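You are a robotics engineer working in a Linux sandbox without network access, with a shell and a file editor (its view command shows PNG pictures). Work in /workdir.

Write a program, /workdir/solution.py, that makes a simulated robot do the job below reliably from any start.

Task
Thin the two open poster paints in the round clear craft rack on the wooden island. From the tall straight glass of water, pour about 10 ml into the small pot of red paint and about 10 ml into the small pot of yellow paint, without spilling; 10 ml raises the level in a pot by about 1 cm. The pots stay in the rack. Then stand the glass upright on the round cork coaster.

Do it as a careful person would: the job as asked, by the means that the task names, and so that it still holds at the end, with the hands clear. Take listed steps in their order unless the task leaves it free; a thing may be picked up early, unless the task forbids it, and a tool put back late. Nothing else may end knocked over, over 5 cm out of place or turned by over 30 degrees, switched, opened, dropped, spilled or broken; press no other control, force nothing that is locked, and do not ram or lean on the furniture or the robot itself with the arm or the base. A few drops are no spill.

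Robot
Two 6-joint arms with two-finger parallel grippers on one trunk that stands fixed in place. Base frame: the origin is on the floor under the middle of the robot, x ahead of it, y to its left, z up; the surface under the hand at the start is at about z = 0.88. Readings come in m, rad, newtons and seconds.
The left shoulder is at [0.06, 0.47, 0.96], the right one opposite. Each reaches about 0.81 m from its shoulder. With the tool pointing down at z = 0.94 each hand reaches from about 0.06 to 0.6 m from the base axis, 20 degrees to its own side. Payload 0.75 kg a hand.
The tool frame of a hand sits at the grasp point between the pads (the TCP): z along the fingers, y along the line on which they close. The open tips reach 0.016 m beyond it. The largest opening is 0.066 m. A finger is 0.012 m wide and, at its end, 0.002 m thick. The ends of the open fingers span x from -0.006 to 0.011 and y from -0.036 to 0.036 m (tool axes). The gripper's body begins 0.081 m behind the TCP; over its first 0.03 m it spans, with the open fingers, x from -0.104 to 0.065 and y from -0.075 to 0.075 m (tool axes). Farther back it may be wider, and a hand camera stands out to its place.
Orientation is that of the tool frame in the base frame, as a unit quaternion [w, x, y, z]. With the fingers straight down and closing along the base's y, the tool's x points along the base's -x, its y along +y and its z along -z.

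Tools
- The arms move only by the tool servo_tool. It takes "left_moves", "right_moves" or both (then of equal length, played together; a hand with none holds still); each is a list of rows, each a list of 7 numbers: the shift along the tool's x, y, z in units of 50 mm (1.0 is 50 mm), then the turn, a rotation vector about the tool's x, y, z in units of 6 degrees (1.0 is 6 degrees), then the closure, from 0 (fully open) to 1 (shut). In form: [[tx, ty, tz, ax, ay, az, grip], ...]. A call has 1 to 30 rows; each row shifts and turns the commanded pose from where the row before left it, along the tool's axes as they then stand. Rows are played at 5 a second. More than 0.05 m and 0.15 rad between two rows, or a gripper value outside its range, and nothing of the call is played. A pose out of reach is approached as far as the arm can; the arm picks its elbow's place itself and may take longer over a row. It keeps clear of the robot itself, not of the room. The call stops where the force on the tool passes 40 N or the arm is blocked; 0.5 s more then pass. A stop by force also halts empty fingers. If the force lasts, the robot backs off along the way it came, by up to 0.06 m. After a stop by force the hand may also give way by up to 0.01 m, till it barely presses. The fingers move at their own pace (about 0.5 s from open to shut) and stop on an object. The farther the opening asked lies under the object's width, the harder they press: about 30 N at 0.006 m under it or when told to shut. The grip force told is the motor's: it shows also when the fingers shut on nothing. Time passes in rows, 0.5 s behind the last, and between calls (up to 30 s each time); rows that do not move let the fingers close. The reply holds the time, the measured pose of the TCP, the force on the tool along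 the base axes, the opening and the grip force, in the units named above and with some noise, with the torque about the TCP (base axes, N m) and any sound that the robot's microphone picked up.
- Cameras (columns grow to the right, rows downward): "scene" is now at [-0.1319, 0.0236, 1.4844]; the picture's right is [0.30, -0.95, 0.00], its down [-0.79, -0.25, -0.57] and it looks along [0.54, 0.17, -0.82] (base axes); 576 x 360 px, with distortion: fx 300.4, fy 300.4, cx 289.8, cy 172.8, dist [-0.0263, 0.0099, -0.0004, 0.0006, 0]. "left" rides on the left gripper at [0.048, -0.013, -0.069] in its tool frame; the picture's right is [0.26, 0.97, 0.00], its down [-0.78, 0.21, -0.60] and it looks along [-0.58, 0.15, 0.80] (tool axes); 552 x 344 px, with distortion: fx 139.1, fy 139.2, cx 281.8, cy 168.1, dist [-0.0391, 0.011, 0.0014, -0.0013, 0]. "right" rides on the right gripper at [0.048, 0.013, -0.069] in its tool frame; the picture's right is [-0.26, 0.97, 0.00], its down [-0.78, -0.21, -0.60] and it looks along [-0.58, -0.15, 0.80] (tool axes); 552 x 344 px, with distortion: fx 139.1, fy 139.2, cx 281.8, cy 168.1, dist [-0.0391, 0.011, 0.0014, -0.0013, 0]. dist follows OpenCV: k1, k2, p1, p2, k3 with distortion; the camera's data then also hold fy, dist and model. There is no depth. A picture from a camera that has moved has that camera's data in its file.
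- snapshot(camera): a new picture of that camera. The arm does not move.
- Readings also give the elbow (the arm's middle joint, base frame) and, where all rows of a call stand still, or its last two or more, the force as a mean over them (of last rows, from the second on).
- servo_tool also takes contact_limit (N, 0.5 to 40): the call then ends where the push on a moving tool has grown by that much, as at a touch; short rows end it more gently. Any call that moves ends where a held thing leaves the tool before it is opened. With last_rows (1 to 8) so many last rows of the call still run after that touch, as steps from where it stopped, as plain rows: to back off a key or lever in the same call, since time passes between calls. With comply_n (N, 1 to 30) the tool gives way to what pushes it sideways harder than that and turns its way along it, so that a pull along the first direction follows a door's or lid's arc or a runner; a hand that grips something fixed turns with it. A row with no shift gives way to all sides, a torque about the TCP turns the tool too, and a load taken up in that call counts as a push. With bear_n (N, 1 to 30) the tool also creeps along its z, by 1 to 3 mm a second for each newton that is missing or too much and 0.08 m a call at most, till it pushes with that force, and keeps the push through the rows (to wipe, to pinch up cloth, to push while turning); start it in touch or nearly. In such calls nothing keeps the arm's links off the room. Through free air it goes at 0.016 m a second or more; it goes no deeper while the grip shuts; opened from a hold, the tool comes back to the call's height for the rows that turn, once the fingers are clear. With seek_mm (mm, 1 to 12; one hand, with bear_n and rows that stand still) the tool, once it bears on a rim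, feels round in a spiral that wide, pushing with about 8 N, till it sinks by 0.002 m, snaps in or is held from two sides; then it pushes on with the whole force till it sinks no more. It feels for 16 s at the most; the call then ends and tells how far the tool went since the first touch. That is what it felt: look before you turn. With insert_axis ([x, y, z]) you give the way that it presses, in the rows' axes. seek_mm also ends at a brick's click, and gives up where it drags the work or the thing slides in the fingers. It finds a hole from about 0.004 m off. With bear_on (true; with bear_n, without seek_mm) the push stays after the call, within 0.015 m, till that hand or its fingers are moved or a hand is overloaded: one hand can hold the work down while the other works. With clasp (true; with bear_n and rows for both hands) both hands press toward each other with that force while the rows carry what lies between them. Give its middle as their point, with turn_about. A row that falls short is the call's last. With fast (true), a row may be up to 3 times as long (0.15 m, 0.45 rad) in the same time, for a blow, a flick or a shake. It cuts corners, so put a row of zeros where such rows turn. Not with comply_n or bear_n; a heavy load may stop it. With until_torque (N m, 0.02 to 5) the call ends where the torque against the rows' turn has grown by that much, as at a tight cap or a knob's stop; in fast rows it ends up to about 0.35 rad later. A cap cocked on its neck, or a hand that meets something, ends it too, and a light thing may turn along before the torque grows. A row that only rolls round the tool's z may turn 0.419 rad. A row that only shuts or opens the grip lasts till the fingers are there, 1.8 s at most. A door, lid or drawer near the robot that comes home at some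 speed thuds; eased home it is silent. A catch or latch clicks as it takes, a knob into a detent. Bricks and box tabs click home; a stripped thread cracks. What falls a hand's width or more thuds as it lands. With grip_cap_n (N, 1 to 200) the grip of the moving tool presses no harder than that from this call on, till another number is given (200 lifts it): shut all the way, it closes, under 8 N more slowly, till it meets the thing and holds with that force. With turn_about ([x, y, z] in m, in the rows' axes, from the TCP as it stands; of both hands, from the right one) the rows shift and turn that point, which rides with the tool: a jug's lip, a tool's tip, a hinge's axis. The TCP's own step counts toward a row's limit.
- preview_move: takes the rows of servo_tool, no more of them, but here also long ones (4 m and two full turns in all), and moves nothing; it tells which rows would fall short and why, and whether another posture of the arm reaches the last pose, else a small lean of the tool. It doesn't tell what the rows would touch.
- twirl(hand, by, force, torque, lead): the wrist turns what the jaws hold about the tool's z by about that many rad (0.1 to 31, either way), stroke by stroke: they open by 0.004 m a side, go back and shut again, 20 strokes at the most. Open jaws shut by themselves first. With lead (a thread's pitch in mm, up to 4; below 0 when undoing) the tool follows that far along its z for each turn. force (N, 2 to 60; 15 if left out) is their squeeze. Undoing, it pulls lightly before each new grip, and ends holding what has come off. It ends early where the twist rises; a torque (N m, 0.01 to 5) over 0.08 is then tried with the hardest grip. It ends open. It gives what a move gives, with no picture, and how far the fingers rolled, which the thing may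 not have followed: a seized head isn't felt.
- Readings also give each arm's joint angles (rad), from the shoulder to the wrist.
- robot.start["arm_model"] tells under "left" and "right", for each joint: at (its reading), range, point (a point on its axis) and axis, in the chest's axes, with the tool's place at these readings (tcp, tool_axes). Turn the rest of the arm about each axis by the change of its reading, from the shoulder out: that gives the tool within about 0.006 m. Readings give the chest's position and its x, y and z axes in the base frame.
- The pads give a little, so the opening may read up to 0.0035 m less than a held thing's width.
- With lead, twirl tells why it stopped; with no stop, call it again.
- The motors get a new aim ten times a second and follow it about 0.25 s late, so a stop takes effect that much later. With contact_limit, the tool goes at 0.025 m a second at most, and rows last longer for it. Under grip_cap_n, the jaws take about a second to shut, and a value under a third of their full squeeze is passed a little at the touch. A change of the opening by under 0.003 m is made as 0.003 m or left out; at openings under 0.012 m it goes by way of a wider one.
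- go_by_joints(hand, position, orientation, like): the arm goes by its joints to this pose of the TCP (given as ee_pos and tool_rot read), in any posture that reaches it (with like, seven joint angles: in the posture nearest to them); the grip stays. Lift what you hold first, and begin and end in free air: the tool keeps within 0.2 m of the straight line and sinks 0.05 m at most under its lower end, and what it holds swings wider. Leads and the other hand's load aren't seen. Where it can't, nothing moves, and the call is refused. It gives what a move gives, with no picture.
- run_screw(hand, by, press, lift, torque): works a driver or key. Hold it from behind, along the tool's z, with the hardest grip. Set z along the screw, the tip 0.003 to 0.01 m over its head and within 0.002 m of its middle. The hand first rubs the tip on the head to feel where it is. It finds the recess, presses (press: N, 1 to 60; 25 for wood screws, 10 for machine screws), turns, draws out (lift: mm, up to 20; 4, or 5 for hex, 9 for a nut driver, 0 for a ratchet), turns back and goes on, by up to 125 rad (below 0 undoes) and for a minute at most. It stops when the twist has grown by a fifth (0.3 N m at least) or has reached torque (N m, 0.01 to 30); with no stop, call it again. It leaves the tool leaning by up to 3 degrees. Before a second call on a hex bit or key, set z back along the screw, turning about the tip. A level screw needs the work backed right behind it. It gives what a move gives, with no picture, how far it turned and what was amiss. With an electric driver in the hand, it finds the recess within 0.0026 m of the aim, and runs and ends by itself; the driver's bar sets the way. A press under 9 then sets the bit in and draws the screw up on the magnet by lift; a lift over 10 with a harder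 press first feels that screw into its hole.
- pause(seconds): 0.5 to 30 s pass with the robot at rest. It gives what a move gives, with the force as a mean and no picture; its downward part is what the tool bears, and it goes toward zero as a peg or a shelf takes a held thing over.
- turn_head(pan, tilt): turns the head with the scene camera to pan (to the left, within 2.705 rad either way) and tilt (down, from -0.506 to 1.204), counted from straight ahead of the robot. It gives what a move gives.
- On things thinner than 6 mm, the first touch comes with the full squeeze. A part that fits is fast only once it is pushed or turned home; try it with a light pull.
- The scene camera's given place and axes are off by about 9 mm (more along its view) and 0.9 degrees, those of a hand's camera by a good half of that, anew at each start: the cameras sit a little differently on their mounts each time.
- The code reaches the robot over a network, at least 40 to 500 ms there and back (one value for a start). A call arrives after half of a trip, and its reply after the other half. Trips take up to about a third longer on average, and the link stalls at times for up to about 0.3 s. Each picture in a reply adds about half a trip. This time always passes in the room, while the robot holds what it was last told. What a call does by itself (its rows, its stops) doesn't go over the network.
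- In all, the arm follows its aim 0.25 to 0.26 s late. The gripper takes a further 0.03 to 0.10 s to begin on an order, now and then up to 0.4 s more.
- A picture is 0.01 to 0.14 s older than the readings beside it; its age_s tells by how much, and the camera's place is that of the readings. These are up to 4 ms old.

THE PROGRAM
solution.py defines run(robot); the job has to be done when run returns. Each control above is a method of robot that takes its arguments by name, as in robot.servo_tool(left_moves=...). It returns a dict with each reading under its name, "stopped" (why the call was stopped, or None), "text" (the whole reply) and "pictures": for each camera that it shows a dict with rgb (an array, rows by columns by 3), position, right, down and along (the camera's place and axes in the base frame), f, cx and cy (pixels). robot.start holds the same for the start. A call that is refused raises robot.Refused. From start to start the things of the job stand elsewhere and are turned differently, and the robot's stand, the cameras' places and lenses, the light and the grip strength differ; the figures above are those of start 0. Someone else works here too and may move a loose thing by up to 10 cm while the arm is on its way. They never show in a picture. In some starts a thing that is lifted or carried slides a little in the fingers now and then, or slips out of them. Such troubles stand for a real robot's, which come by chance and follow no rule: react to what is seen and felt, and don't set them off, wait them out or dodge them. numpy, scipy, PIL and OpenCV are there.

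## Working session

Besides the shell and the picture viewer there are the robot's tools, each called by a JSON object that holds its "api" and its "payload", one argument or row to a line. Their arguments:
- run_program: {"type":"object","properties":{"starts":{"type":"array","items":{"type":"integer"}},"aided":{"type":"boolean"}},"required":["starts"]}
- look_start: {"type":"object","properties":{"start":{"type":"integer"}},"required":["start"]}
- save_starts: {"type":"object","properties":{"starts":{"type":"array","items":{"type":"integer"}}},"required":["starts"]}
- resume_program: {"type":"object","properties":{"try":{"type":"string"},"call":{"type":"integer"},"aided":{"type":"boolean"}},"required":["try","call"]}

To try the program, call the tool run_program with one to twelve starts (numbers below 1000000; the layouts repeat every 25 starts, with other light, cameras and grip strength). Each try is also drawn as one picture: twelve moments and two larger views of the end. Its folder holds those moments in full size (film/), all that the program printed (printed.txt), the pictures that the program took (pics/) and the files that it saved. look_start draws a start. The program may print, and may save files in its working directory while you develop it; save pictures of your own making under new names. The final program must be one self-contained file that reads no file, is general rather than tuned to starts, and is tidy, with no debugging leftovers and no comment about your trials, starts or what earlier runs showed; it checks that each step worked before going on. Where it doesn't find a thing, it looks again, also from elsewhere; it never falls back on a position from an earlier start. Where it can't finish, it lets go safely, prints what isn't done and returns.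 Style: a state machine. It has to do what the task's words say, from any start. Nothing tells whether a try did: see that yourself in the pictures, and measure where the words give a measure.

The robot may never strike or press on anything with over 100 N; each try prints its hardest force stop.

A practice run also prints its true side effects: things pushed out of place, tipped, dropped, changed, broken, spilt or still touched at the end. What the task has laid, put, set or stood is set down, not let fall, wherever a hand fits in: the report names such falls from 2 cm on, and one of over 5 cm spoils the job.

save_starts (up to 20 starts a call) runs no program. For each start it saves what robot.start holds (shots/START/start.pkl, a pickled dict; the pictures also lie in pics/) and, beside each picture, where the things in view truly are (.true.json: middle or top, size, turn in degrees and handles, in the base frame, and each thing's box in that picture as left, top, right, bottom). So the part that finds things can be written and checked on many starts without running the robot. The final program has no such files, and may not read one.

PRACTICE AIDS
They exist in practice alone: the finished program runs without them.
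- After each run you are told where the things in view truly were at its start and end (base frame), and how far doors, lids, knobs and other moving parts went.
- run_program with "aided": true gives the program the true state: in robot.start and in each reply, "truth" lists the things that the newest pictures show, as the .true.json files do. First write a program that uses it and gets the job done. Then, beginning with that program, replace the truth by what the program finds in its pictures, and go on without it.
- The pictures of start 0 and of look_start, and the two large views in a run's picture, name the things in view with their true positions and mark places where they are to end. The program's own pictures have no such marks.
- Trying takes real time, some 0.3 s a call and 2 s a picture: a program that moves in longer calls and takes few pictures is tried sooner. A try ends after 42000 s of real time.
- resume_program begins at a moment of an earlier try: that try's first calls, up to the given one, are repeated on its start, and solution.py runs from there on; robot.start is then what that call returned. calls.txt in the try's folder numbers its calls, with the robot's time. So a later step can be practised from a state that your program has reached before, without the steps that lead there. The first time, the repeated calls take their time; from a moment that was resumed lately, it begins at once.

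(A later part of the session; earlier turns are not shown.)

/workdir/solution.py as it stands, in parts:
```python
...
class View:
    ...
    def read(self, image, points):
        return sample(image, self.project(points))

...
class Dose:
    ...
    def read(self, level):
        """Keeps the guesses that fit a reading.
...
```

```bash
cd /workdir/dev; sed -n 1000,1400p ../solution.py
```

```text
        self.amounts = self.amounts + self.portions(peak + self.noise(0.3 * DEG)) * np.exp(self.noise(0.2))
        return np.r_[np.arange(peak, REST_TILT, -2.1 * DEG)[::-1], np.arange(peak, REST_TILT, -6 * DEG), REST_TILT]


# ---------------------------------------------------------------- moving an arm

TOUCH_FORCE = 6.5  # Newtons upward: more than the joints' friction alone makes of the reading.


class Arm:
    """One arm with its camera.

    The joints are soft and stick: each stays anywhere in a band round its aim and is dragged
    along by the band's edge. Aims are set off by these bands, and the readings correct them.
    """

    def __init__(self, robot, hand):
        self.robot, self.hand = robot, hand
        self.grip, self.drift = 0.0, np.zeros(6)
        self.read(robot.start)
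        self.aim = self.q
        seen = View(robot.start["pictures"][hand])
        self.mount = View(seen.picture, (seen.place - self.place) @ self.axes, seen.axes @ self.axes)
        self.fingers, self.calibrated = None, False

    def read(self, reply):
        self.time = reply["t"]
        self.q = np.delete(np.array(reply[self.hand + "_joint angles"], float), 2)
        self.place, self.axes = forward(self.hand, self.q)[:2]
        self.gap = reply[self.hand + "_finger_gap"]
        self.borne = reply[self.hand + "_ft_force"][2] > TOUCH_FORCE

    def band(self, q):
        """Middle and half width of each joint's band. The shoulder's grow with its load."""
        elbow, tool = outreach(q)
        middle, half = np.zeros(q.shape) + self.drift, np.zeros(q.shape) + [0.0035, 0.007, 0.0065, 0.004, 0.004, 0.005]
        middle[..., 1] += 0.04 * elbow + (0.022 + 0.018 * self.grip) * tool - 0.009
        half[..., 1] += 0.017 * elbow + (0.014 + 0.005 * self.grip) * tool
        return middle, half

    def solve(self, place, axes):
        """The posture for a tool pose that is nearest to the present one."""
        postures = [inverse(self.hand, place, axes, flip)[0] for flip in (1, -1)]
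        postures = [self.q + (q - self.q + np.pi) % (2 * np.pi) - np.pi for q in postures]
        return min(postures, key=lambda q: np.abs(q - self.q).sum())

    def play(self, aims):
        """Sends up to 30 aims as rows of the servo tool."""
        before = self.q
        places, axes = forward(self.hand, np.vstack([self.aim, aims]))[:2]
        shifts = np.einsum("nji,nj->ni", axes[:-1], np.diff(places, axis=0))
        turns = turn_vector(np.swapaxes(axes[:-1], 1, 2) @ axes[1:])
        rows = np.column_stack([shifts / 0.05, turns / (6 * DEG), np.full(len(aims), self.grip)])
        reply = self.robot.servo_tool(**{self.hand + "_moves": rows.tolist()})
        self.read(reply)
        self.aim = self.solve(places[-1], axes[-1])
        if reply["stopped"]:
            self.aim, self.drift = self.q, np.zeros(6)
            raise Trouble(f"the {self.hand} arm was stopped: {reply['stopped']}")
        middle, half = self.band(self.q)
        place, axes = forward(self.hand, self.aim + middle)[:2]
        if "out of reach" in reply["text"] or norm(self.place - place) > 0.06 or norm(turn_vector(self.axes.T @ axes)) > 0.2:
            self.aim = self.q - middle
            raise Trouble(f"the {self.hand} arm fell short of its aim")
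        if not self.borne:
            off, moved = self.q - self.aim - middle, np.sign(self.q - before) * (np.abs(self.q - before) > 0.0025)
            self.drift = np.clip(self.drift + np.where(moved, off + moved * half, off - np.clip(off, -half, half)), -0.06, 0.06)

    def follow(self, posture_at, pace):
        """Moves along a path given as a function of 0..1, starting and ending gently. Pace 1 is a brisk move.

        Joints that are to move first take up their play.
        """
        q = posture_at(np.linspace(0, 1, 21))
        if ((q[-1] < JOINT_LOW + 0.03) | (q[-1] > JOINT_HIGH - 0.03)).any():
            raise Trouble(f"the {self.hand} arm would run into a joint's stop")
        places, axes = forward(self.hand, q)[:2]
        need = max(norm(np.diff(places, axis=0)).max() / 0.03, np.abs(np.diff(q, axis=0)).max() / 0.13,
                   norm(turn_vector(np.swapaxes(axes[:-1], 1, 2) @ axes[1:])).max() / 0.11) * 20 * 1.5 / pace
        pieces = int(need // 27) + 1
        s = np.linspace(0, 1, max(3, int(np.ceil(need / pieces))) + 1)[1:]
        for piece in range(pieces):
            path = posture_at((piece + s * s * (3 - 2 * s)) / pieces)
            (middle, half), way = self.band(path), path[-1] - self.q
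            aims = np.where(np.abs(way) > 0.002, path - middle + np.sign(way) * half,
                            path - self.q + self.aim - middle + self.band(self.q)[0])
            first = min(int(norm(np.diff(forward(self.hand, np.stack([self.aim, aims[0]]))[0], axis=0))[0] / 0.03), 3)
            self.play(np.vstack([np.linspace(self.aim, aims[0], first + 2)[1:-1], aims]))

    def travel(self, route, pace=1.0):
        """Goes through postures on straight lines in joint space."""
        for goal in route:
            start = self.q
            self.follow(lambda s: start + np.outer(s, goal - start), pace)
            if np.abs(self.q - goal).max() > 0.4:
                raise Trouble(f"the {self.hand} wrist took another posture than planned")

    def glide(self, place, axes, pace=0.3):
        """Moves the tool to a pose on a straight line."""
        start, start_axes, rotation = self.place, self.axes, turn_vector(self.axes.T @ axes)
        self.follow(lambda shares: np.array([self.solve(start + s * (place - start), start_axes @ turn(s * rotation))
                                             for s in shares]), pace)

    def settle(self, place, axes, tries=3, pace=0.3):
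        """Glides to a pose and corrects what the joints leave over."""
        for _ in range(tries):
            if norm(self.place - place) < 0.0015 and norm(turn_vector(self.axes.T @ axes)) < 0.015:
                break
            self.glide(place, axes, pace)

    def aimed_axes(self):
        """The tool's axes as they would be if the last joint stood at its aim."""
        return forward(self.hand, np.r_[self.q[:5], self.aim[5]])[1]

    def roll(self, angles):
        """Turns the last joint alone through angles, one for each row, counted from its aim."""
        self.play(self.aim + np.outer(angles, [0, 0, 0, 0, 0, SIDE[self.hand]]))

    def relax(self):
        """Sets the aims to the middle of their bands, so that the joints do not creep."""
        self.play(np.r_[(self.q - self.band(self.q)[0])[:5], self.aim[5]][None])

    def set_grip(self, closure):
        self.grip = closure
        self.play(np.tile(self.aim, (4, 1)))

    def in_tool(self, view):
        return View(view.picture, self.mount.place, self.mount.axes)

    def look(self):
        """A new picture of the hand's camera. The first one, with open fingers, corrects the camera's mount."""
        picture = self.robot.snapshot(camera=self.hand)["pictures"][self.hand]
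        if not self.calibrated:
            self.mount, self.calibrated = fit_mount(View(picture, self.mount.place, self.mount.axes)), True
            self.fingers = finger_mask(self.mount)
        return View(picture, self.place + self.axes @ self.mount.place, self.mount.axes @ self.axes.T, self.fingers)


# ---------------------------------------------------------------- the job

HEAD_POSES = ((-0.05, 0.85), (-0.4, 0.75), (0.3, 0.9), (-0.15, 0.6), (-0.2, 1.1))

# Least scores for a thing to count as seen, and as kept in sight where it is known to be.
GLASS_SEEN, GLASS_KEPT, OUTLINE_SEEN, OUTLINE_KEPT = 0.62, 0.42, 0.42, 0.3
COASTER_SEEN, CORK_CLEAR, CORK_SEEN, CORK_KEPT = 0.62, 0.52, 0.38, 0.28
POT_SEEN, POT_KEPT = 0.33, 0.2

MOST_AIMS, MOST_TROUBLES, MOST_STEPS = 3, 18, 200


class Job:
    """The state machine. Each state is a method that returns the next state, or None at the end.

    survey -> choose -> take -> choose -> aim -> read_level <-> pour, the same for the
    second pot, then choose -> set_on_coaster -> finish

    Where one arm does not reach both the glass and the next place, or the glass has slid in the
    fingers, stand_aside or put_back sets it on the table to be taken anew. Trouble in a state leads to recover.
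    """

    def __init__(self, robot):
        self.robot = robot
        self.arms = {hand: Arm(robot, hand) for hand in SIDE}
        self.mishaps = (Trouble, robot.Refused, ValueError, IndexError)
        self.world = self.bare = self.home = self.stance = self.table_offset = None
        self.arm, self.hold, self.up = None, None, UP
        self.to_thin, self.pourers, self.doses = ["red", "yellow"], {}, {}
        self.way, self.mouth, self.pot_up = None, None, UP
        self.tried, self.setbacks = [], Counter()
        self.stale = self.doubtful = self.on_coaster = False
        self.troubles, self.relayed = 0, False

    def run(self):
        state, steps = self.survey, 0
        while state is not None:
            steps += 1
            if (steps > MOST_STEPS or self.troubles > MOST_TROUBLES) and state != self.finish:
                state = self.give_up
            try:
                state = state()
            except self.mishaps as trouble:
                print(f"{state.__name__}: {trouble}")
                self.troubles += 1
                state = self.recover

    # ------------------------------------------------------------ states

    def survey(self):
        """With the arms out of the way, finds the rack, the glass and the coaster with the head's camera."""
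        for arm in self.arms.values():
            if self.hold is not None and arm is self.arm:
                self.hold_aside()
            else:
                self.park(arm)
        world, former = None, self.world
        for pan, tilt in HEAD_POSES:
            self.robot.turn_head(pan=pan, tilt=tilt)
            view = View(self.robot.snapshot(camera="scene")["pictures"]["scene"])
            rack = None if world else find_rack(view)
            if rack:
                world, self.bare = World(*rack), bare_spots(view)
            if world and world.glass is None and self.hold is None:
                foot, score = find_glass(view, world.pivot)
                known = former and former.glass is not None and norm(foot + former.offset - former.glass) < 0.06
                world.glass = foot if score > (GLASS_KEPT if known else GLASS_SEEN) else None
            if world and world.coaster is None:
                spot, score = find_coaster(view, world.pivot)
                world.coaster = spot if score > COASTER_SEEN else None
            found = world and (world.glass is not None or self.hold is not None)
            if found and world.coaster is not None:
                break
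        if not found:
            self.troubles += 4
            raise Trouble("the rack or the standing glass was not found")
        if former:
            world.shift(former.offset)
            world.coaster = former.coaster if world.coaster is None else world.coaster
        self.world, self.stale = world, False
        return self.choose

    def choose(self):
        """Decides which arm does what next."""
        dose = self.doses.get(self.to_thin[0]) if self.to_thin else None
        if dose and dose.over():
            print(f"The {self.to_thin.pop(0)} paint has got about {dose.given():.1f} ml.")
            self.tried = []
        hand = self.pourer(self.to_thin[0]) if self.to_thin else "right"
        if self.hold is None:
            self.arm = self.arms[hand]
            if self.stance_score(hand, self.world.glass) < (0.0 if self.relayed else 0.014):
                self.arm = max(self.arms.values(), key=lambda arm: self.stance_score(arm.hand, self.world.glass))
                self.setbacks[hand] += self.relayed
            return self.take
        if self.arm.hand != hand or not self.hold_serves():
            return self.stand_aside
        return self.aim if self.to_thin else self.set_on_coaster

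    def take(self):
        """Takes the glass under its rim and lifts it."""
        arm, world = self.arm, self.world
        if arm.grip:
            arm.set_grip(0.0)
        rim, axis = self.sight_glass(self.taking_stance())
        stance = self.taking_stance()
        self.go(arm, stance.before)
        rim, axis = self.standing_glass(arm.look(), rim, axis, 0.04)
        for distance, looks in ((0.045, 1), (0.03, 4), (0.018, 1), (0.0, 1)):
            for _ in range(looks):
                axes = turn_onto(UP, axis) @ standing_pose(USUAL_HOLD, world.glass, stance.azimuth)[1]
                place = stand_off(rim - axes @ USUAL_HOLD.rim, stance.azimuth, distance)
                arm.settle(place, axes, tries=1 if distance else 2, pace=0.2)
                rim, axis = self.standing_glass(arm.look(), rim, axis, 0.025 if distance > 0.04 else 0.018)
                if abs((rim - GRIP_UNDER_RIM * axis - arm.place) @ arm.axes[:, 1]) < 0.0013:
                    break
        if norm(rim - arm.place - arm.axes @ USUAL_HOLD.rim) > 0.01:
            raise Trouble("the glass is not between the fingers")
        world.shift((rim - GLASS_HEIGHT * UP - world.glass) * UP)
        self.home, self.table_offset, world.glass = world.glass - world.offset, world.offset, None
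        self.hold, self.up = Hold((rim - arm.place) @ arm.axes, axis @ arm.axes), axis
        self.on_coaster, self.stance, self.tried = False, stance, []
        arm.set_grip(1.0)
        self.check_hold()
        self.up = arm.axes @ self.hold.axis
        for rise in (0.025, LIFT - 0.025):
            arm.glide(arm.place + rise * UP, arm.axes)
            self.check_hold()
            if not self.hold_serves():
                return self.put_back
        self.relayed = False
        return self.choose

    def put_back(self):
        """Lowers a glass that has slid in the fingers as it was lifted straight back to where it stood."""
        print("The glass slid in the fingers and is put back.")
        self.troubles += 1
        self.lower(self.home + self.world.offset, self.stance)
        self.let_go(self.stance)
        return self.choose

    def aim(self):
        """Brings the glass, tilted short of pouring, to the pot, correcting by the pot's picture on the way down."""
        arm, colour = self.arm, self.to_thin[0]
        way = self.pouring_way(colour)
        if way is None or len(self.tried) >= MOST_AIMS:
            print(f"aim: the {arm.hand} hand's grip does not serve for the {colour} pot")
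            self.troubles += 2
            self.setbacks[arm.hand, colour] += 1
            del self.pourers[colour]
            return self.stand_aside
        self.tried.append(way)
        self.go(arm, way.hover)
        mouth, up = self.sight_pot(colour), UP
        if not fit_to_pour(self.hold):
            return self.choose
        self.world.shift(mouth - self.world.pots[colour])
        way = self.pouring_way(colour, near=way)
        for above in (0.06, 0.025, 0.008, 0.0, 0.0, 0.0, 0.0):
            hold = self.hold
            place, axes = pouring_pose(hold, mouth, way.azimuth, way.spin, way.height, up)
            arm.settle(raised(arm.hand, hold, place, axes, above), tilted(hold, axes, READY_TILT, up), 1 if above else 2)
            view = self.check_hold()
            if slid(hold, self.hold):
                raise Trouble("the glass slid in the fingers")
            if arm.borne:
                way = way._replace(height=way.height + 0.008)
            mouth, axis, seen = fit_pot(self.past_glass(view), colour, mouth, up, 0.015 if above > 0.05 else 0.008)
            if seen < (POT_KEPT if colour in self.doses else POT_SEEN):
                raise Trouble(f"the {colour} pot was lost from sight")
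            up = unit(up + 0.4 * (axis - up))
            self.way, self.mouth, self.pot_up = way, mouth, up
            miss = self.lip_miss(mouth)
            if above == 0 and norm(miss[:2]) < 0.002 and -0.002 < miss[2] < 0.004 and not arm.borne:
                break
        if norm(miss[:2]) > 0.004 or not -0.003 < miss[2] < 0.007 or arm.borne:
            raise Trouble(f"the lip could not be brought over the {colour} pot")
        if colour in self.doses:
            self.doses[colour].unsettle(1.5 * DEG)
        arm.relax()
        arm.roll(np.array([0.4, 0.8, 1.0]) * roll_for(self.hold, arm.aimed_axes(), REST_TILT, up))
        return self.read_level

    def read_level(self):
        """With the glass rolled back, reads how much water the pot has got and decides whether it needs more."""
        colour, hold = self.to_thin[0], self.hold
        dose = self.doses.get(colour)
        view = self.past_glass(self.check_hold())
        if not slid(hold, self.hold):
            self.hold = hold
        elif dose:
            dose.unsettle(DEG)
        self.mouth, _, seen = fit_pot(view, colour, self.mouth, self.pot_up)
        level = read_wall(view, self.mouth, self.pot_up)
        if seen < POT_KEPT or level is None or dose is None and (level.depth or 0) < 0.007:
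            raise Trouble(f"the level in the {colour} pot does not show")
        dose = self.doses.setdefault(colour, Dose(level))
        dose.read(level)
        if dose.over():
            self.rise()
            return self.choose
        return self.pour

    def pour(self):
        """Tips one portion into the pot, after bringing the lip back over it if the arm has sagged or the glass slid."""
        arm, colour = self.arm, self.to_thin[0]
        dose, miss = self.doses[colour], self.lip_miss(self.mouth)
        if norm(miss) > 0.01 or not fit_to_pour(self.hold):
            raise Trouble(f"the lip is no longer over the {colour} pot")
        if norm(miss[:2]) > 0.003 or not -0.003 < miss[2] < 0.004:
            arm.settle(arm.place - miss, arm.axes, tries=2)
            arm.relax()
            dose.unsettle(0.3 * DEG)
        arm.roll(roll_for(self.hold, arm.aimed_axes(), dose.tip(dose.next_peak()), self.pot_up))
        return self.read_level

    def stand_aside(self):
        """Stands the glass on the table, for the arm that is needed next to take it."""
        taker = self.pourer(self.to_thin[0]) if self.to_thin else "right"
        self.set_on_table(taker)
        self.relayed = True
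        return self.choose if taker == self.arm.hand else self.survey

    def set_on_coaster(self):
        """Stands the glass on the middle of the coaster."""
        arm, world = self.arm, self.world
        if world.coaster is None:
            self.stale = True
            raise Trouble("the coaster was not found")
        former = self.back_to_table()
        stance = self.setting_stance(world.coaster)
        self.go(arm, stance.above, former)
        expected, world.coaster = world.coaster, self.sight_coaster()
        if norm(world.coaster - expected) > 0.04:
            return self.set_on_coaster
        arm.settle(*self.upright_pose(world.coaster + 0.05 * UP, stance.azimuth), tries=1)
        self.follow_coaster(0.03)
        for last in (False, False, True):
            foot = self.lower(world.coaster, stance)
            world.coaster = at_height(world.coaster, foot[2])
            self.follow_coaster(0.025)
            if last or norm(world.coaster - foot) < 0.008:
                break
            arm.glide(arm.place + 0.03 * UP, arm.axes)
        spot, score = find_coaster_below(self.let_go(stance), world.glass, 0.06)
        if score < CORK_SEEN or norm(spot - world.glass) > 0.016:
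            raise Trouble("the glass does not stand on the coaster's middle")
        self.on_coaster = True
        return self.finish

    def recover(self):
        """Backs away from whatever went wrong and starts again from a fresh look."""
        self.back_away()
        if self.hold is None:
            return self.survey
        self.check_hold()
        return self.survey if self.stale else self.choose

    def give_up(self):
        """Stands the glass on the table, if it is still held."""
        for _ in range(3):
            try:
                self.back_away()
```

```bash
cd /workdir/dev; sed -n 1400,1725p ../solution.py
```

```text
                self.back_away()
                if self.hold is not None:
                    self.set_on_table(self.arm.hand)
                break
            except self.mishaps as trouble:
                print(f"give_up: {trouble}")
        return self.finish

    def finish(self):
        """Takes the hands away and tells what is not done."""
        for arm in self.arms.values():
            try:
                if self.hold is None or arm is not self.arm:
                    self.park(arm)
            except self.mishaps as trouble:
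                print(f"finish: {trouble}")
        undone = [f"the {colour} paint has not got its 10 ml" for colour in ("red", "yellow")
                  if colour not in self.doses or not self.doses[colour].enough()]
        undone += [] if self.on_coaster else ["the glass is not on the coaster"]
        print("Not done: " + "; ".join(undone) if undone else "Both paints are thinned and the glass is on the coaster.")

    # ------------------------------------------------------------ choices

    def hold_serves(self):
        return (fit_to_pour if self.to_thin else fit_to_carry)(self.hold)

    def pourer(self, colour):
        """The hand that pours into a pot: the right one, which also reaches the coaster, unless the left does far better."""
        if colour not in self.pourers:
            scores = {hand: max((way.score for way in plan_pours(self.world, hand, USUAL_HOLD, colour)), default=-1)
                      for hand in SIDE}
            if max(scores.values()) == -1:
                self.stale = True
                raise Trouble(f"neither arm reaches the {colour} pot")
            left_holds = self.hold is not None and self.arm.hand == "left"
            scores["right"] += 0.003 if left_holds else 0.004
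            self.pourers[colour] = max(SIDE, key=lambda hand: scores[hand] - 0.003 * self.setbacks[hand, colour])
        return self.pourers[colour]

    def stance_score(self, hand, foot, hold=USUAL_HOLD):
        return max((way.score for way in plan_stances(self.world, hand, hold, foot)), default=-1)

    def taking_stance(self):
        """The stance for taking the glass that leaves the wrist wound the right way for the pours to come."""
        arm = self.arm
        pours = [plan_pours(self.world, arm.hand, USUAL_HOLD, colour) for colour in self.to_thin
                 if self.pourer(colour) == arm.hand]

        def worth(stance):
            total = stance.score - 0.001 * effort(arm.q, stance.before)
            for ways in pours:
                total += max((way.score - 0.002 * effort(stance.above, way.hover) for way in ways[:40]
                              if same_winding(stance.above, way.hover)), default=-0.03)
            return total

        stances = plan_stances(self.world, arm.hand, USUAL_HOLD, self.world.glass)
        if not stances:
            raise Trouble("the glass cannot be reached")
        return max(stances, key=worth)

    def bare_place(self, taker):
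        """A place on the table where the glass can be set down and then be taken by the hand `taker`.

        It lies near where the glass stood, well in from the table's edge and, since each arm has
        errors of its own, well within the other arm's reach: the more so if that arm has missed it before.
        """
        arm, world = self.arm, self.world
        home, spots = self.home + world.offset, self.bare + world.offset
        inland = spots[:, 0].min(initial=home[0] + 0.03) + 0.035
        clear = (spots[:, 0] < world.pivot[0] + 0.03) & (spots[:, 1] < world.pivot[1])
        clear &= (norm((spots - world.pivot)[:, :2]) > RACK_RADIUS + 0.065) & (norm(spots - shoulder(taker)) < 0.71)
        if world.coaster is not None:
            clear &= norm((spots - world.coaster)[:, :2]) > COASTER_RADIUS + 0.06

        def worth(spot):
            outward = unit(across(spot - shoulder(taker), UP)) * (1 + self.setbacks[taker])
            short = sum(self.stance_score(taker, spot + more * outward) < 0.01 for more in (0.012, 0.024, 0.036))
            return (min(self.stance_score(arm.hand, spot, self.hold), self.stance_score(taker, spot))
                    - 0.005 * short * (taker != arm.hand) - 0.2 * max(inland - spot[0], 0) - 0.01 * norm(spot - home))

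        spot = max([home, *spots[clear][::clear.sum() // 70 + 1]], key=worth)
        if worth(spot) < -0.025:
            self.stale = True
            raise Trouble("no bare place on the table can be reached")
        return spot

    def setting_stance(self, foot):
        arm = self.arm
        stances = [way for way in plan_stances(self.world, arm.hand, self.hold, foot) if same_winding(arm.q, way.above)]
        if not stances:
            raise Trouble("the place for the glass cannot be reached")
        return max(stances, key=lambda way: way.score - 0.002 * effort(arm.q, way.above))

    def pouring_way(self, colour, near=None):
        """The best way to pour with the present grip, or None. It shuns the ways that have failed, or stays near a given one."""
        arm = self.arm
        ways = [way for way in plan_pours(self.world, arm.hand, self.hold, colour) if same_winding(arm.q, way.hover)
                and (near is None or way.flip == near.flip and np.abs(way.hover - near.hover).max() < 0.5)]

        def worth(way):
            failures = sum(abs(way.azimuth - old.azimuth) < 10 * DEG and way.spin == old.spin
                           for old in self.tried if old is not near)
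            return way.score - 0.001 * effort(arm.q, way.hover) - 0.002 * failures

        return max(ways, key=worth, default=near)

    # ------------------------------------------------------------ looking

    def sight_glass(self, stance):
        """Finds the glass anew from above with the hand's camera, and returns its rim and axis."""
        arm, world = self.arm, self.world
        looks = [inverse(arm.hand, world.glass + 0.26 * UP - back * heading(stance.azimuth),
                         side_grip_axes(stance.azimuth, pitch * DEG), stance.flip)
                 for back, pitch in ((0.13, 40), (0.11, 30), (0.09, 20), (0.07, 12))]
        looks = [q for q, spare in looks if spare > SPARE_REACH and same_winding(q, stance.before) and q[2] < 2.6
                 and ((q > JOINT_LOW + 0.1) & (q < JOINT_HIGH - 0.1)).all() and world.clearance(arm.hand, q) > 0.035]
        for look in looks[:2] or [stance.above]:
            self.go(arm, look)
            view = arm.look()
            rim, axis, score = fit_standing_glass(view, world.glass + GLASS_HEIGHT * UP, UP, 0.06)
            if score > OUTLINE_SEEN and water_shows(view, rim, axis):
                off = (rim - world.glass) * [1, 1, 0]
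                self.doubtful = norm(off) > 0.028 and not self.doubtful
                if self.doubtful:
                    raise Trouble("the glass may have been moved")
                world.shift(off)
                return rim, axis
        raise Trouble("the hand's camera does not show the glass")

    def standing_glass(self, view, rim, axis, reach):
        """Rim and axis of the standing glass, measured anew."""
        rim, new_axis, score = fit_standing_glass(view, rim, axis, reach)
        if (score < (OUTLINE_KEPT if water_shows(view, rim, new_axis) else OUTLINE_SEEN)
                or angle_between(new_axis, UP) > 14 * DEG):
            raise Trouble("the glass does not stand where it was seen")
        self.world.glass = at_height(rim, self.world.glass[2])
        return rim, unit(axis + new_axis)

    def check_hold(self):
        """Makes sure that the glass is in the fingers and measures how it sits there. Returns the picture."""
        arm = self.arm
        for sunk in (0.0, 0.03, 0.0):
            if not 0.05 < arm.gap < 0.064:
                self.hold, self.world.glass = None, at_height(arm.place, TABLE + self.world.offset[2])
                raise Trouble("the glass is not in the fingers")
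            view = arm.look()
            rim, axis, score = fit_held_glass(arm.in_tool(view), self.hold.rim - sunk * self.hold.axis, self.hold.axis)
            seen, known = Hold(rim, axis), self.hold
            if score > (OUTLINE_SEEN if slid(known, seen) else OUTLINE_KEPT):
                self.hold = seen if slid(known, seen) else Hold((rim + known.rim) / 2, unit(axis + known.axis))
                return view
        raise Trouble("the held glass was not made out")

    def past_glass(self, view):
        arm = self.arm
        return view.behind(glass_mask(view, arm.place + arm.axes @ self.hold.rim, arm.axes @ self.hold.axis))

    def look_round(self, *shifts):
        """Pictures past the held glass: from here, then from where the hand has room, so far ahead, to the left and up."""
        arm = self.arm
        start, axes, ahead = arm.place, arm.axes, unit(across(arm.axes[:, 2], UP))
        yield self.past_glass(self.check_hold())
        for shift in np.array(shifts) @ [ahead, np.cross(UP, ahead), UP]:
            place = drawn_in(arm.hand, start + shift, axes)
            if self.world.clearance(arm.hand, arm.solve(place, axes), self.hold) > 0.01:
                arm.settle(place, axes, tries=1)
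                yield self.past_glass(self.check_hold())

    def sight_pot(self, colour):
        """The pot's mouth as the hand's camera finds it from high above."""
        expected = self.world.pots[colour]
        for view in self.look_round((-0.035, 0, 0.02), (0, 0.03, 0.01), (0, -0.03, 0.01)):
            for guess in (expected, at_height(find_pot(view, colour, expected, 0.08)[0], expected[2])):
                mouth, _, seen = fit_pot(view, colour, guess, UP, 0.045)
                if seen > (POT_KEPT if colour in self.doses else POT_SEEN) and norm(mouth - expected) < 0.07:
                    return mouth
        self.stale = True
        raise Trouble(f"the hand's camera does not show the {colour} pot")

    def sight_coaster(self):
        """The coaster's middle as the hand's camera finds it from above, where the glass may hide most of it."""
        sights = []
        for view in self.look_round((0.045, 0, 0), (0.02, -0.04, 0), (0.02, 0.04, 0)):
            sights.append(find_coaster_below(view, self.world.coaster, 0.13))
            if sights[-1][1] > CORK_CLEAR:
                break
        spot, score = max(sights, key=lambda sight: sight[1])
        if score < CORK_SEEN:
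            self.stale = True
            raise Trouble("the hand's camera does not show the coaster")
        return spot

    def follow_coaster(self, reach):
        """Makes sure that the coaster is still under the glass, and corrects its place if it shows clearly."""
        spot, score = find_coaster_below(self.past_glass(self.check_hold()), self.world.coaster, reach)
        if score < CORK_KEPT:
            self.stale = True
            raise Trouble("the coaster is not under the glass")
        if score > CORK_CLEAR:
            self.world.coaster = spot

    def lip_miss(self, mouth):
        """How far the lip would be from its planned place if the glass were now rolled to the tilt for pouring."""
        up = self.pot_up
        axes = tilted(self.hold, self.arm.axes, POUR_TILT, up)
        axis = axes @ self.hold.axis
        lip = self.arm.place + axes @ self.hold.rim - GLASS_RADIUS * unit(across(up, axis))
        return lip - (mouth + self.way.height * up - LIP_BACK * unit(across(axis, up)))

    # ------------------------------------------------------------ moving

    def go(self, arm, goal, *other_worlds):
        hold = self.hold if arm is self.arm else None
        route = plan_route((self.world, *other_worlds), arm.hand, hold, arm.q, goal)
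        if route is None:
            raise Trouble(f"the {arm.hand} arm has no clear way")
        arm.travel(route, 1.0 if hold is None else 0.7)

    def park(self, arm):
        if arm.place[2] < TABLE + 0.24:
            arm.glide(drawn_in(arm.hand, at_height(arm.place, TABLE + 0.25), arm.axes), arm.axes, 0.7)
        if np.abs(arm.q - PARKED).max() > 0.15:
            if self.world is None:
                arm.travel([PARKED])
            else:
                self.go(arm, PARKED)

    def hold_aside(self):
        """Holds the glass up at the arm's own side, out of the head's view of the table."""
        arm = self.arm
        aside = [inverse(arm.hand, *standing_pose(self.hold, shoulder(arm.hand) + [0.36, 0, 0.1], azimuth), flip)[0]
                 for azimuth, flip in grid((-0.6, 0.6), (1, -1))]
        self.go(arm, min(aside, key=lambda q: effort(arm.q, q) + 10 * (not same_winding(arm.q, q))))

    def back_away(self):
        """Takes the held glass up, or draws the open fingers back from the standing one."""
        arm = self.arm
        if self.hold is not None:
            self.rise()
        elif arm is not None and arm.place[2] < TABLE + 0.19:
            arm.set_grip(0.0)
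            arm.glide(arm.place - STAND_OFF * arm.axes[:, 2], arm.axes)

    def rise(self):
        """Rolls the held glass back from a pouring tilt and takes it up, clear of the rack."""
        arm, hold = self.arm, self.hold
        if tilt_of(hold, arm.axes, self.pot_up) > READY_TILT + 2 * DEG:
            arm.roll(np.array([0.3, 0.6, 0.85, 1.0]) * roll_for(hold, arm.axes, READY_TILT, self.pot_up))
        place, axes = arm.place, arm.axes
        height = TABLE + 0.21 + self.world.offset[2] - place[2]
        if height > 0.03:
            arm.glide(place + 0.03 * UP, axes)
            easier = tilted(hold, axes, HOVER_TILT) if tilt_of(hold, axes) > HOVER_TILT else axes
            arm.glide(raised(arm.hand, hold, place, easier, height), easier, 0.5)

    def back_to_table(self):
        """Shifts the world back to how the arm found it at the glass, since its errors at a pot are others.

        Returns the world as it was, which still holds where the arm now is.
        """
        former = copy(self.world)
        self.world.shift(self.table_offset - self.world.offset)
        return former

    def set_on_table(self, taker):
        """Stands the glass on bare table, well in from its edge."""
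        former = self.back_to_table()
        foot = self.bare_place(taker)
        stance = self.setting_stance(foot)
        self.go(self.arm, stance.above, former)
        margin = table_margin(self.past_glass(self.check_hold()), foot)
        if margin < GLASS_RADIUS + 0.007:
            self.table_offset = self.table_offset + [GLASS_RADIUS + 0.014 - margin, 0, 0]
            raise Trouble("the place for the glass is too near the table's edge")
        self.lower(foot, stance)
        self.let_go(stance)

    def upright_pose(self, foot, azimuth):
        """Tool pose for the glass upright on a spot, by the vertical that was measured when it was taken."""
        axes = turn_onto(UP, self.up) @ standing_pose(self.hold, foot, azimuth)[1]
        return foot + GLASS_HEIGHT * self.up - axes @ self.hold.rim, axes

    def lower(self, foot, stance):
        """Lowers the glass on to a spot until it is borne, and returns where its foot then is."""
        arm = self.arm
        self.check_hold()
        place, axes = self.upright_pose(foot, stance.azimuth)
        over = np.clip(arm.place[2] - place[2], 0, 0.03)
        arm.settle(place + over * UP, axes, tries=2)
        arm.glide(place + 0.6 * over * UP, axes, 0.15)
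        stalled, drift = 0, arm.drift
        while stalled < (1 if arm.borne else 3):
            height, (aim_place, aim_axes) = arm.place[2], forward(arm.hand, arm.aim)[:2]
            arm.play(np.array([arm.solve(aim_place - s * UP, aim_axes) for s in (0.002, 0.004, 0.006)]))
            stalled = stalled + 1 if height - arm.place[2] < 0.002 else 0
            if arm.place[2] < place[2] - 0.04 or aim_place[2] < place[2] - 0.08:
                raise Trouble("the glass did not come to stand")
        arm.drift = drift
        arm.relax()
        return arm.place + arm.axes @ (self.hold.rim - GLASS_HEIGHT * self.hold.axis)

    def let_go(self, stance):
        """Lets go of the standing glass and backs away. Returns a picture of what lies round it.

        A glass that was set down a little aslant leans on one finger, so the hand gives way to it as it leaves.
        """
        arm, hold = self.arm, self.hold
        rim, axis = arm.place + arm.axes @ hold.rim, arm.axes @ hold.axis
        arm.set_grip(0.0)
        self.hold, self.world.glass = None, rim - GLASS_HEIGHT * UP
        for back in (0.0, 0.003, 0.007, 0.01, STAND_OFF - 0.02):
            rim, axis, _ = fit_standing_glass(arm.look(), rim, axis, 0.008, 3.5 * DEG)
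            aside = across(rim - arm.place, axis) @ arm.axes[:, 1] - across(hold.rim, hold.axis)[1]
            place = arm.place + 1.5 * np.clip(aside, -0.0025, 0.0025) * arm.axes[:, 1]
            arm.glide(stand_off(place, stance.azimuth, back), arm.axes, 0.2)
        view = arm.look()
        rim, axis = self.standing_glass(view, rim, axis, 0.015)
        self.world.glass = rim - GLASS_HEIGHT * axis
        return view.behind(glass_mask(view, rim, axis))


def run(robot):
    Job(robot).run()
```

```bash
cd /workdir/dev; cat > lint.py <<'E'
import ast,re,collections
s=open('/workdir/solution.py').read(); t=ast.parse(s)
loads=collections.Counter(n.id for n in ast.walk(t) if isinstance(n,ast.Name) and isinstance(n.ctx,ast.Load))
attrs=collections.Counter(n.attr for n in ast.walk(t) if isinstance(n,ast.Attribute) and isinstance(n.ctx,ast.Load))
for n in t.body:
    if isinstance(n,(ast.FunctionDef,ast.ClassDef)) and not loads[n.name]: print('unused',n.name)
    if isinstance(n,ast.Assign):
        for m in ast.walk(n):
            if isinstance(m,ast.Name) and isinstance(m.ctx,ast.Store) and not loads[m.id]: print('unused',m.id)
for n in ast.walk(t):
    if isinstance(n,ast.ClassDef):
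        for f in n.body:
            if isinstance(f,ast.FunctionDef) and not attrs[f.name] and f.name!='__init__': print('method',f.name)
    if isinstance(n,ast.Attribute) and isinstance(n.ctx,ast.Store) and not attrs[n.attr]: print('attr',n.attr)
    if isinstance(n,ast.FunctionDef):
        L={m.id for m in ast.walk(n) if isinstance(m,ast.Name) and isinstance(m.ctx,ast.Load)}
        S={m.id for m in ast.walk(n) if isinstance(m,ast.Name) and isinstance(m.ctx,ast.Store)}|{a.arg for a in n.args.args}
        if S-L-{'_','self'}: print(n.name,S-L-{'_','self'})
print(collections.Counter(len(l)//5*5 for l in s.split('\n') if len(l)>120)); print(re.findall(r'truth|note\(|open\(|pickle',s))
E
python lint.py
```

```text
unused run
paleness {'g'}
attr __doc__
attr __doc__
attr __doc__
attr __doc__
attr time
Counter({120: 11, 125: 8, 130: 2})
[]
```

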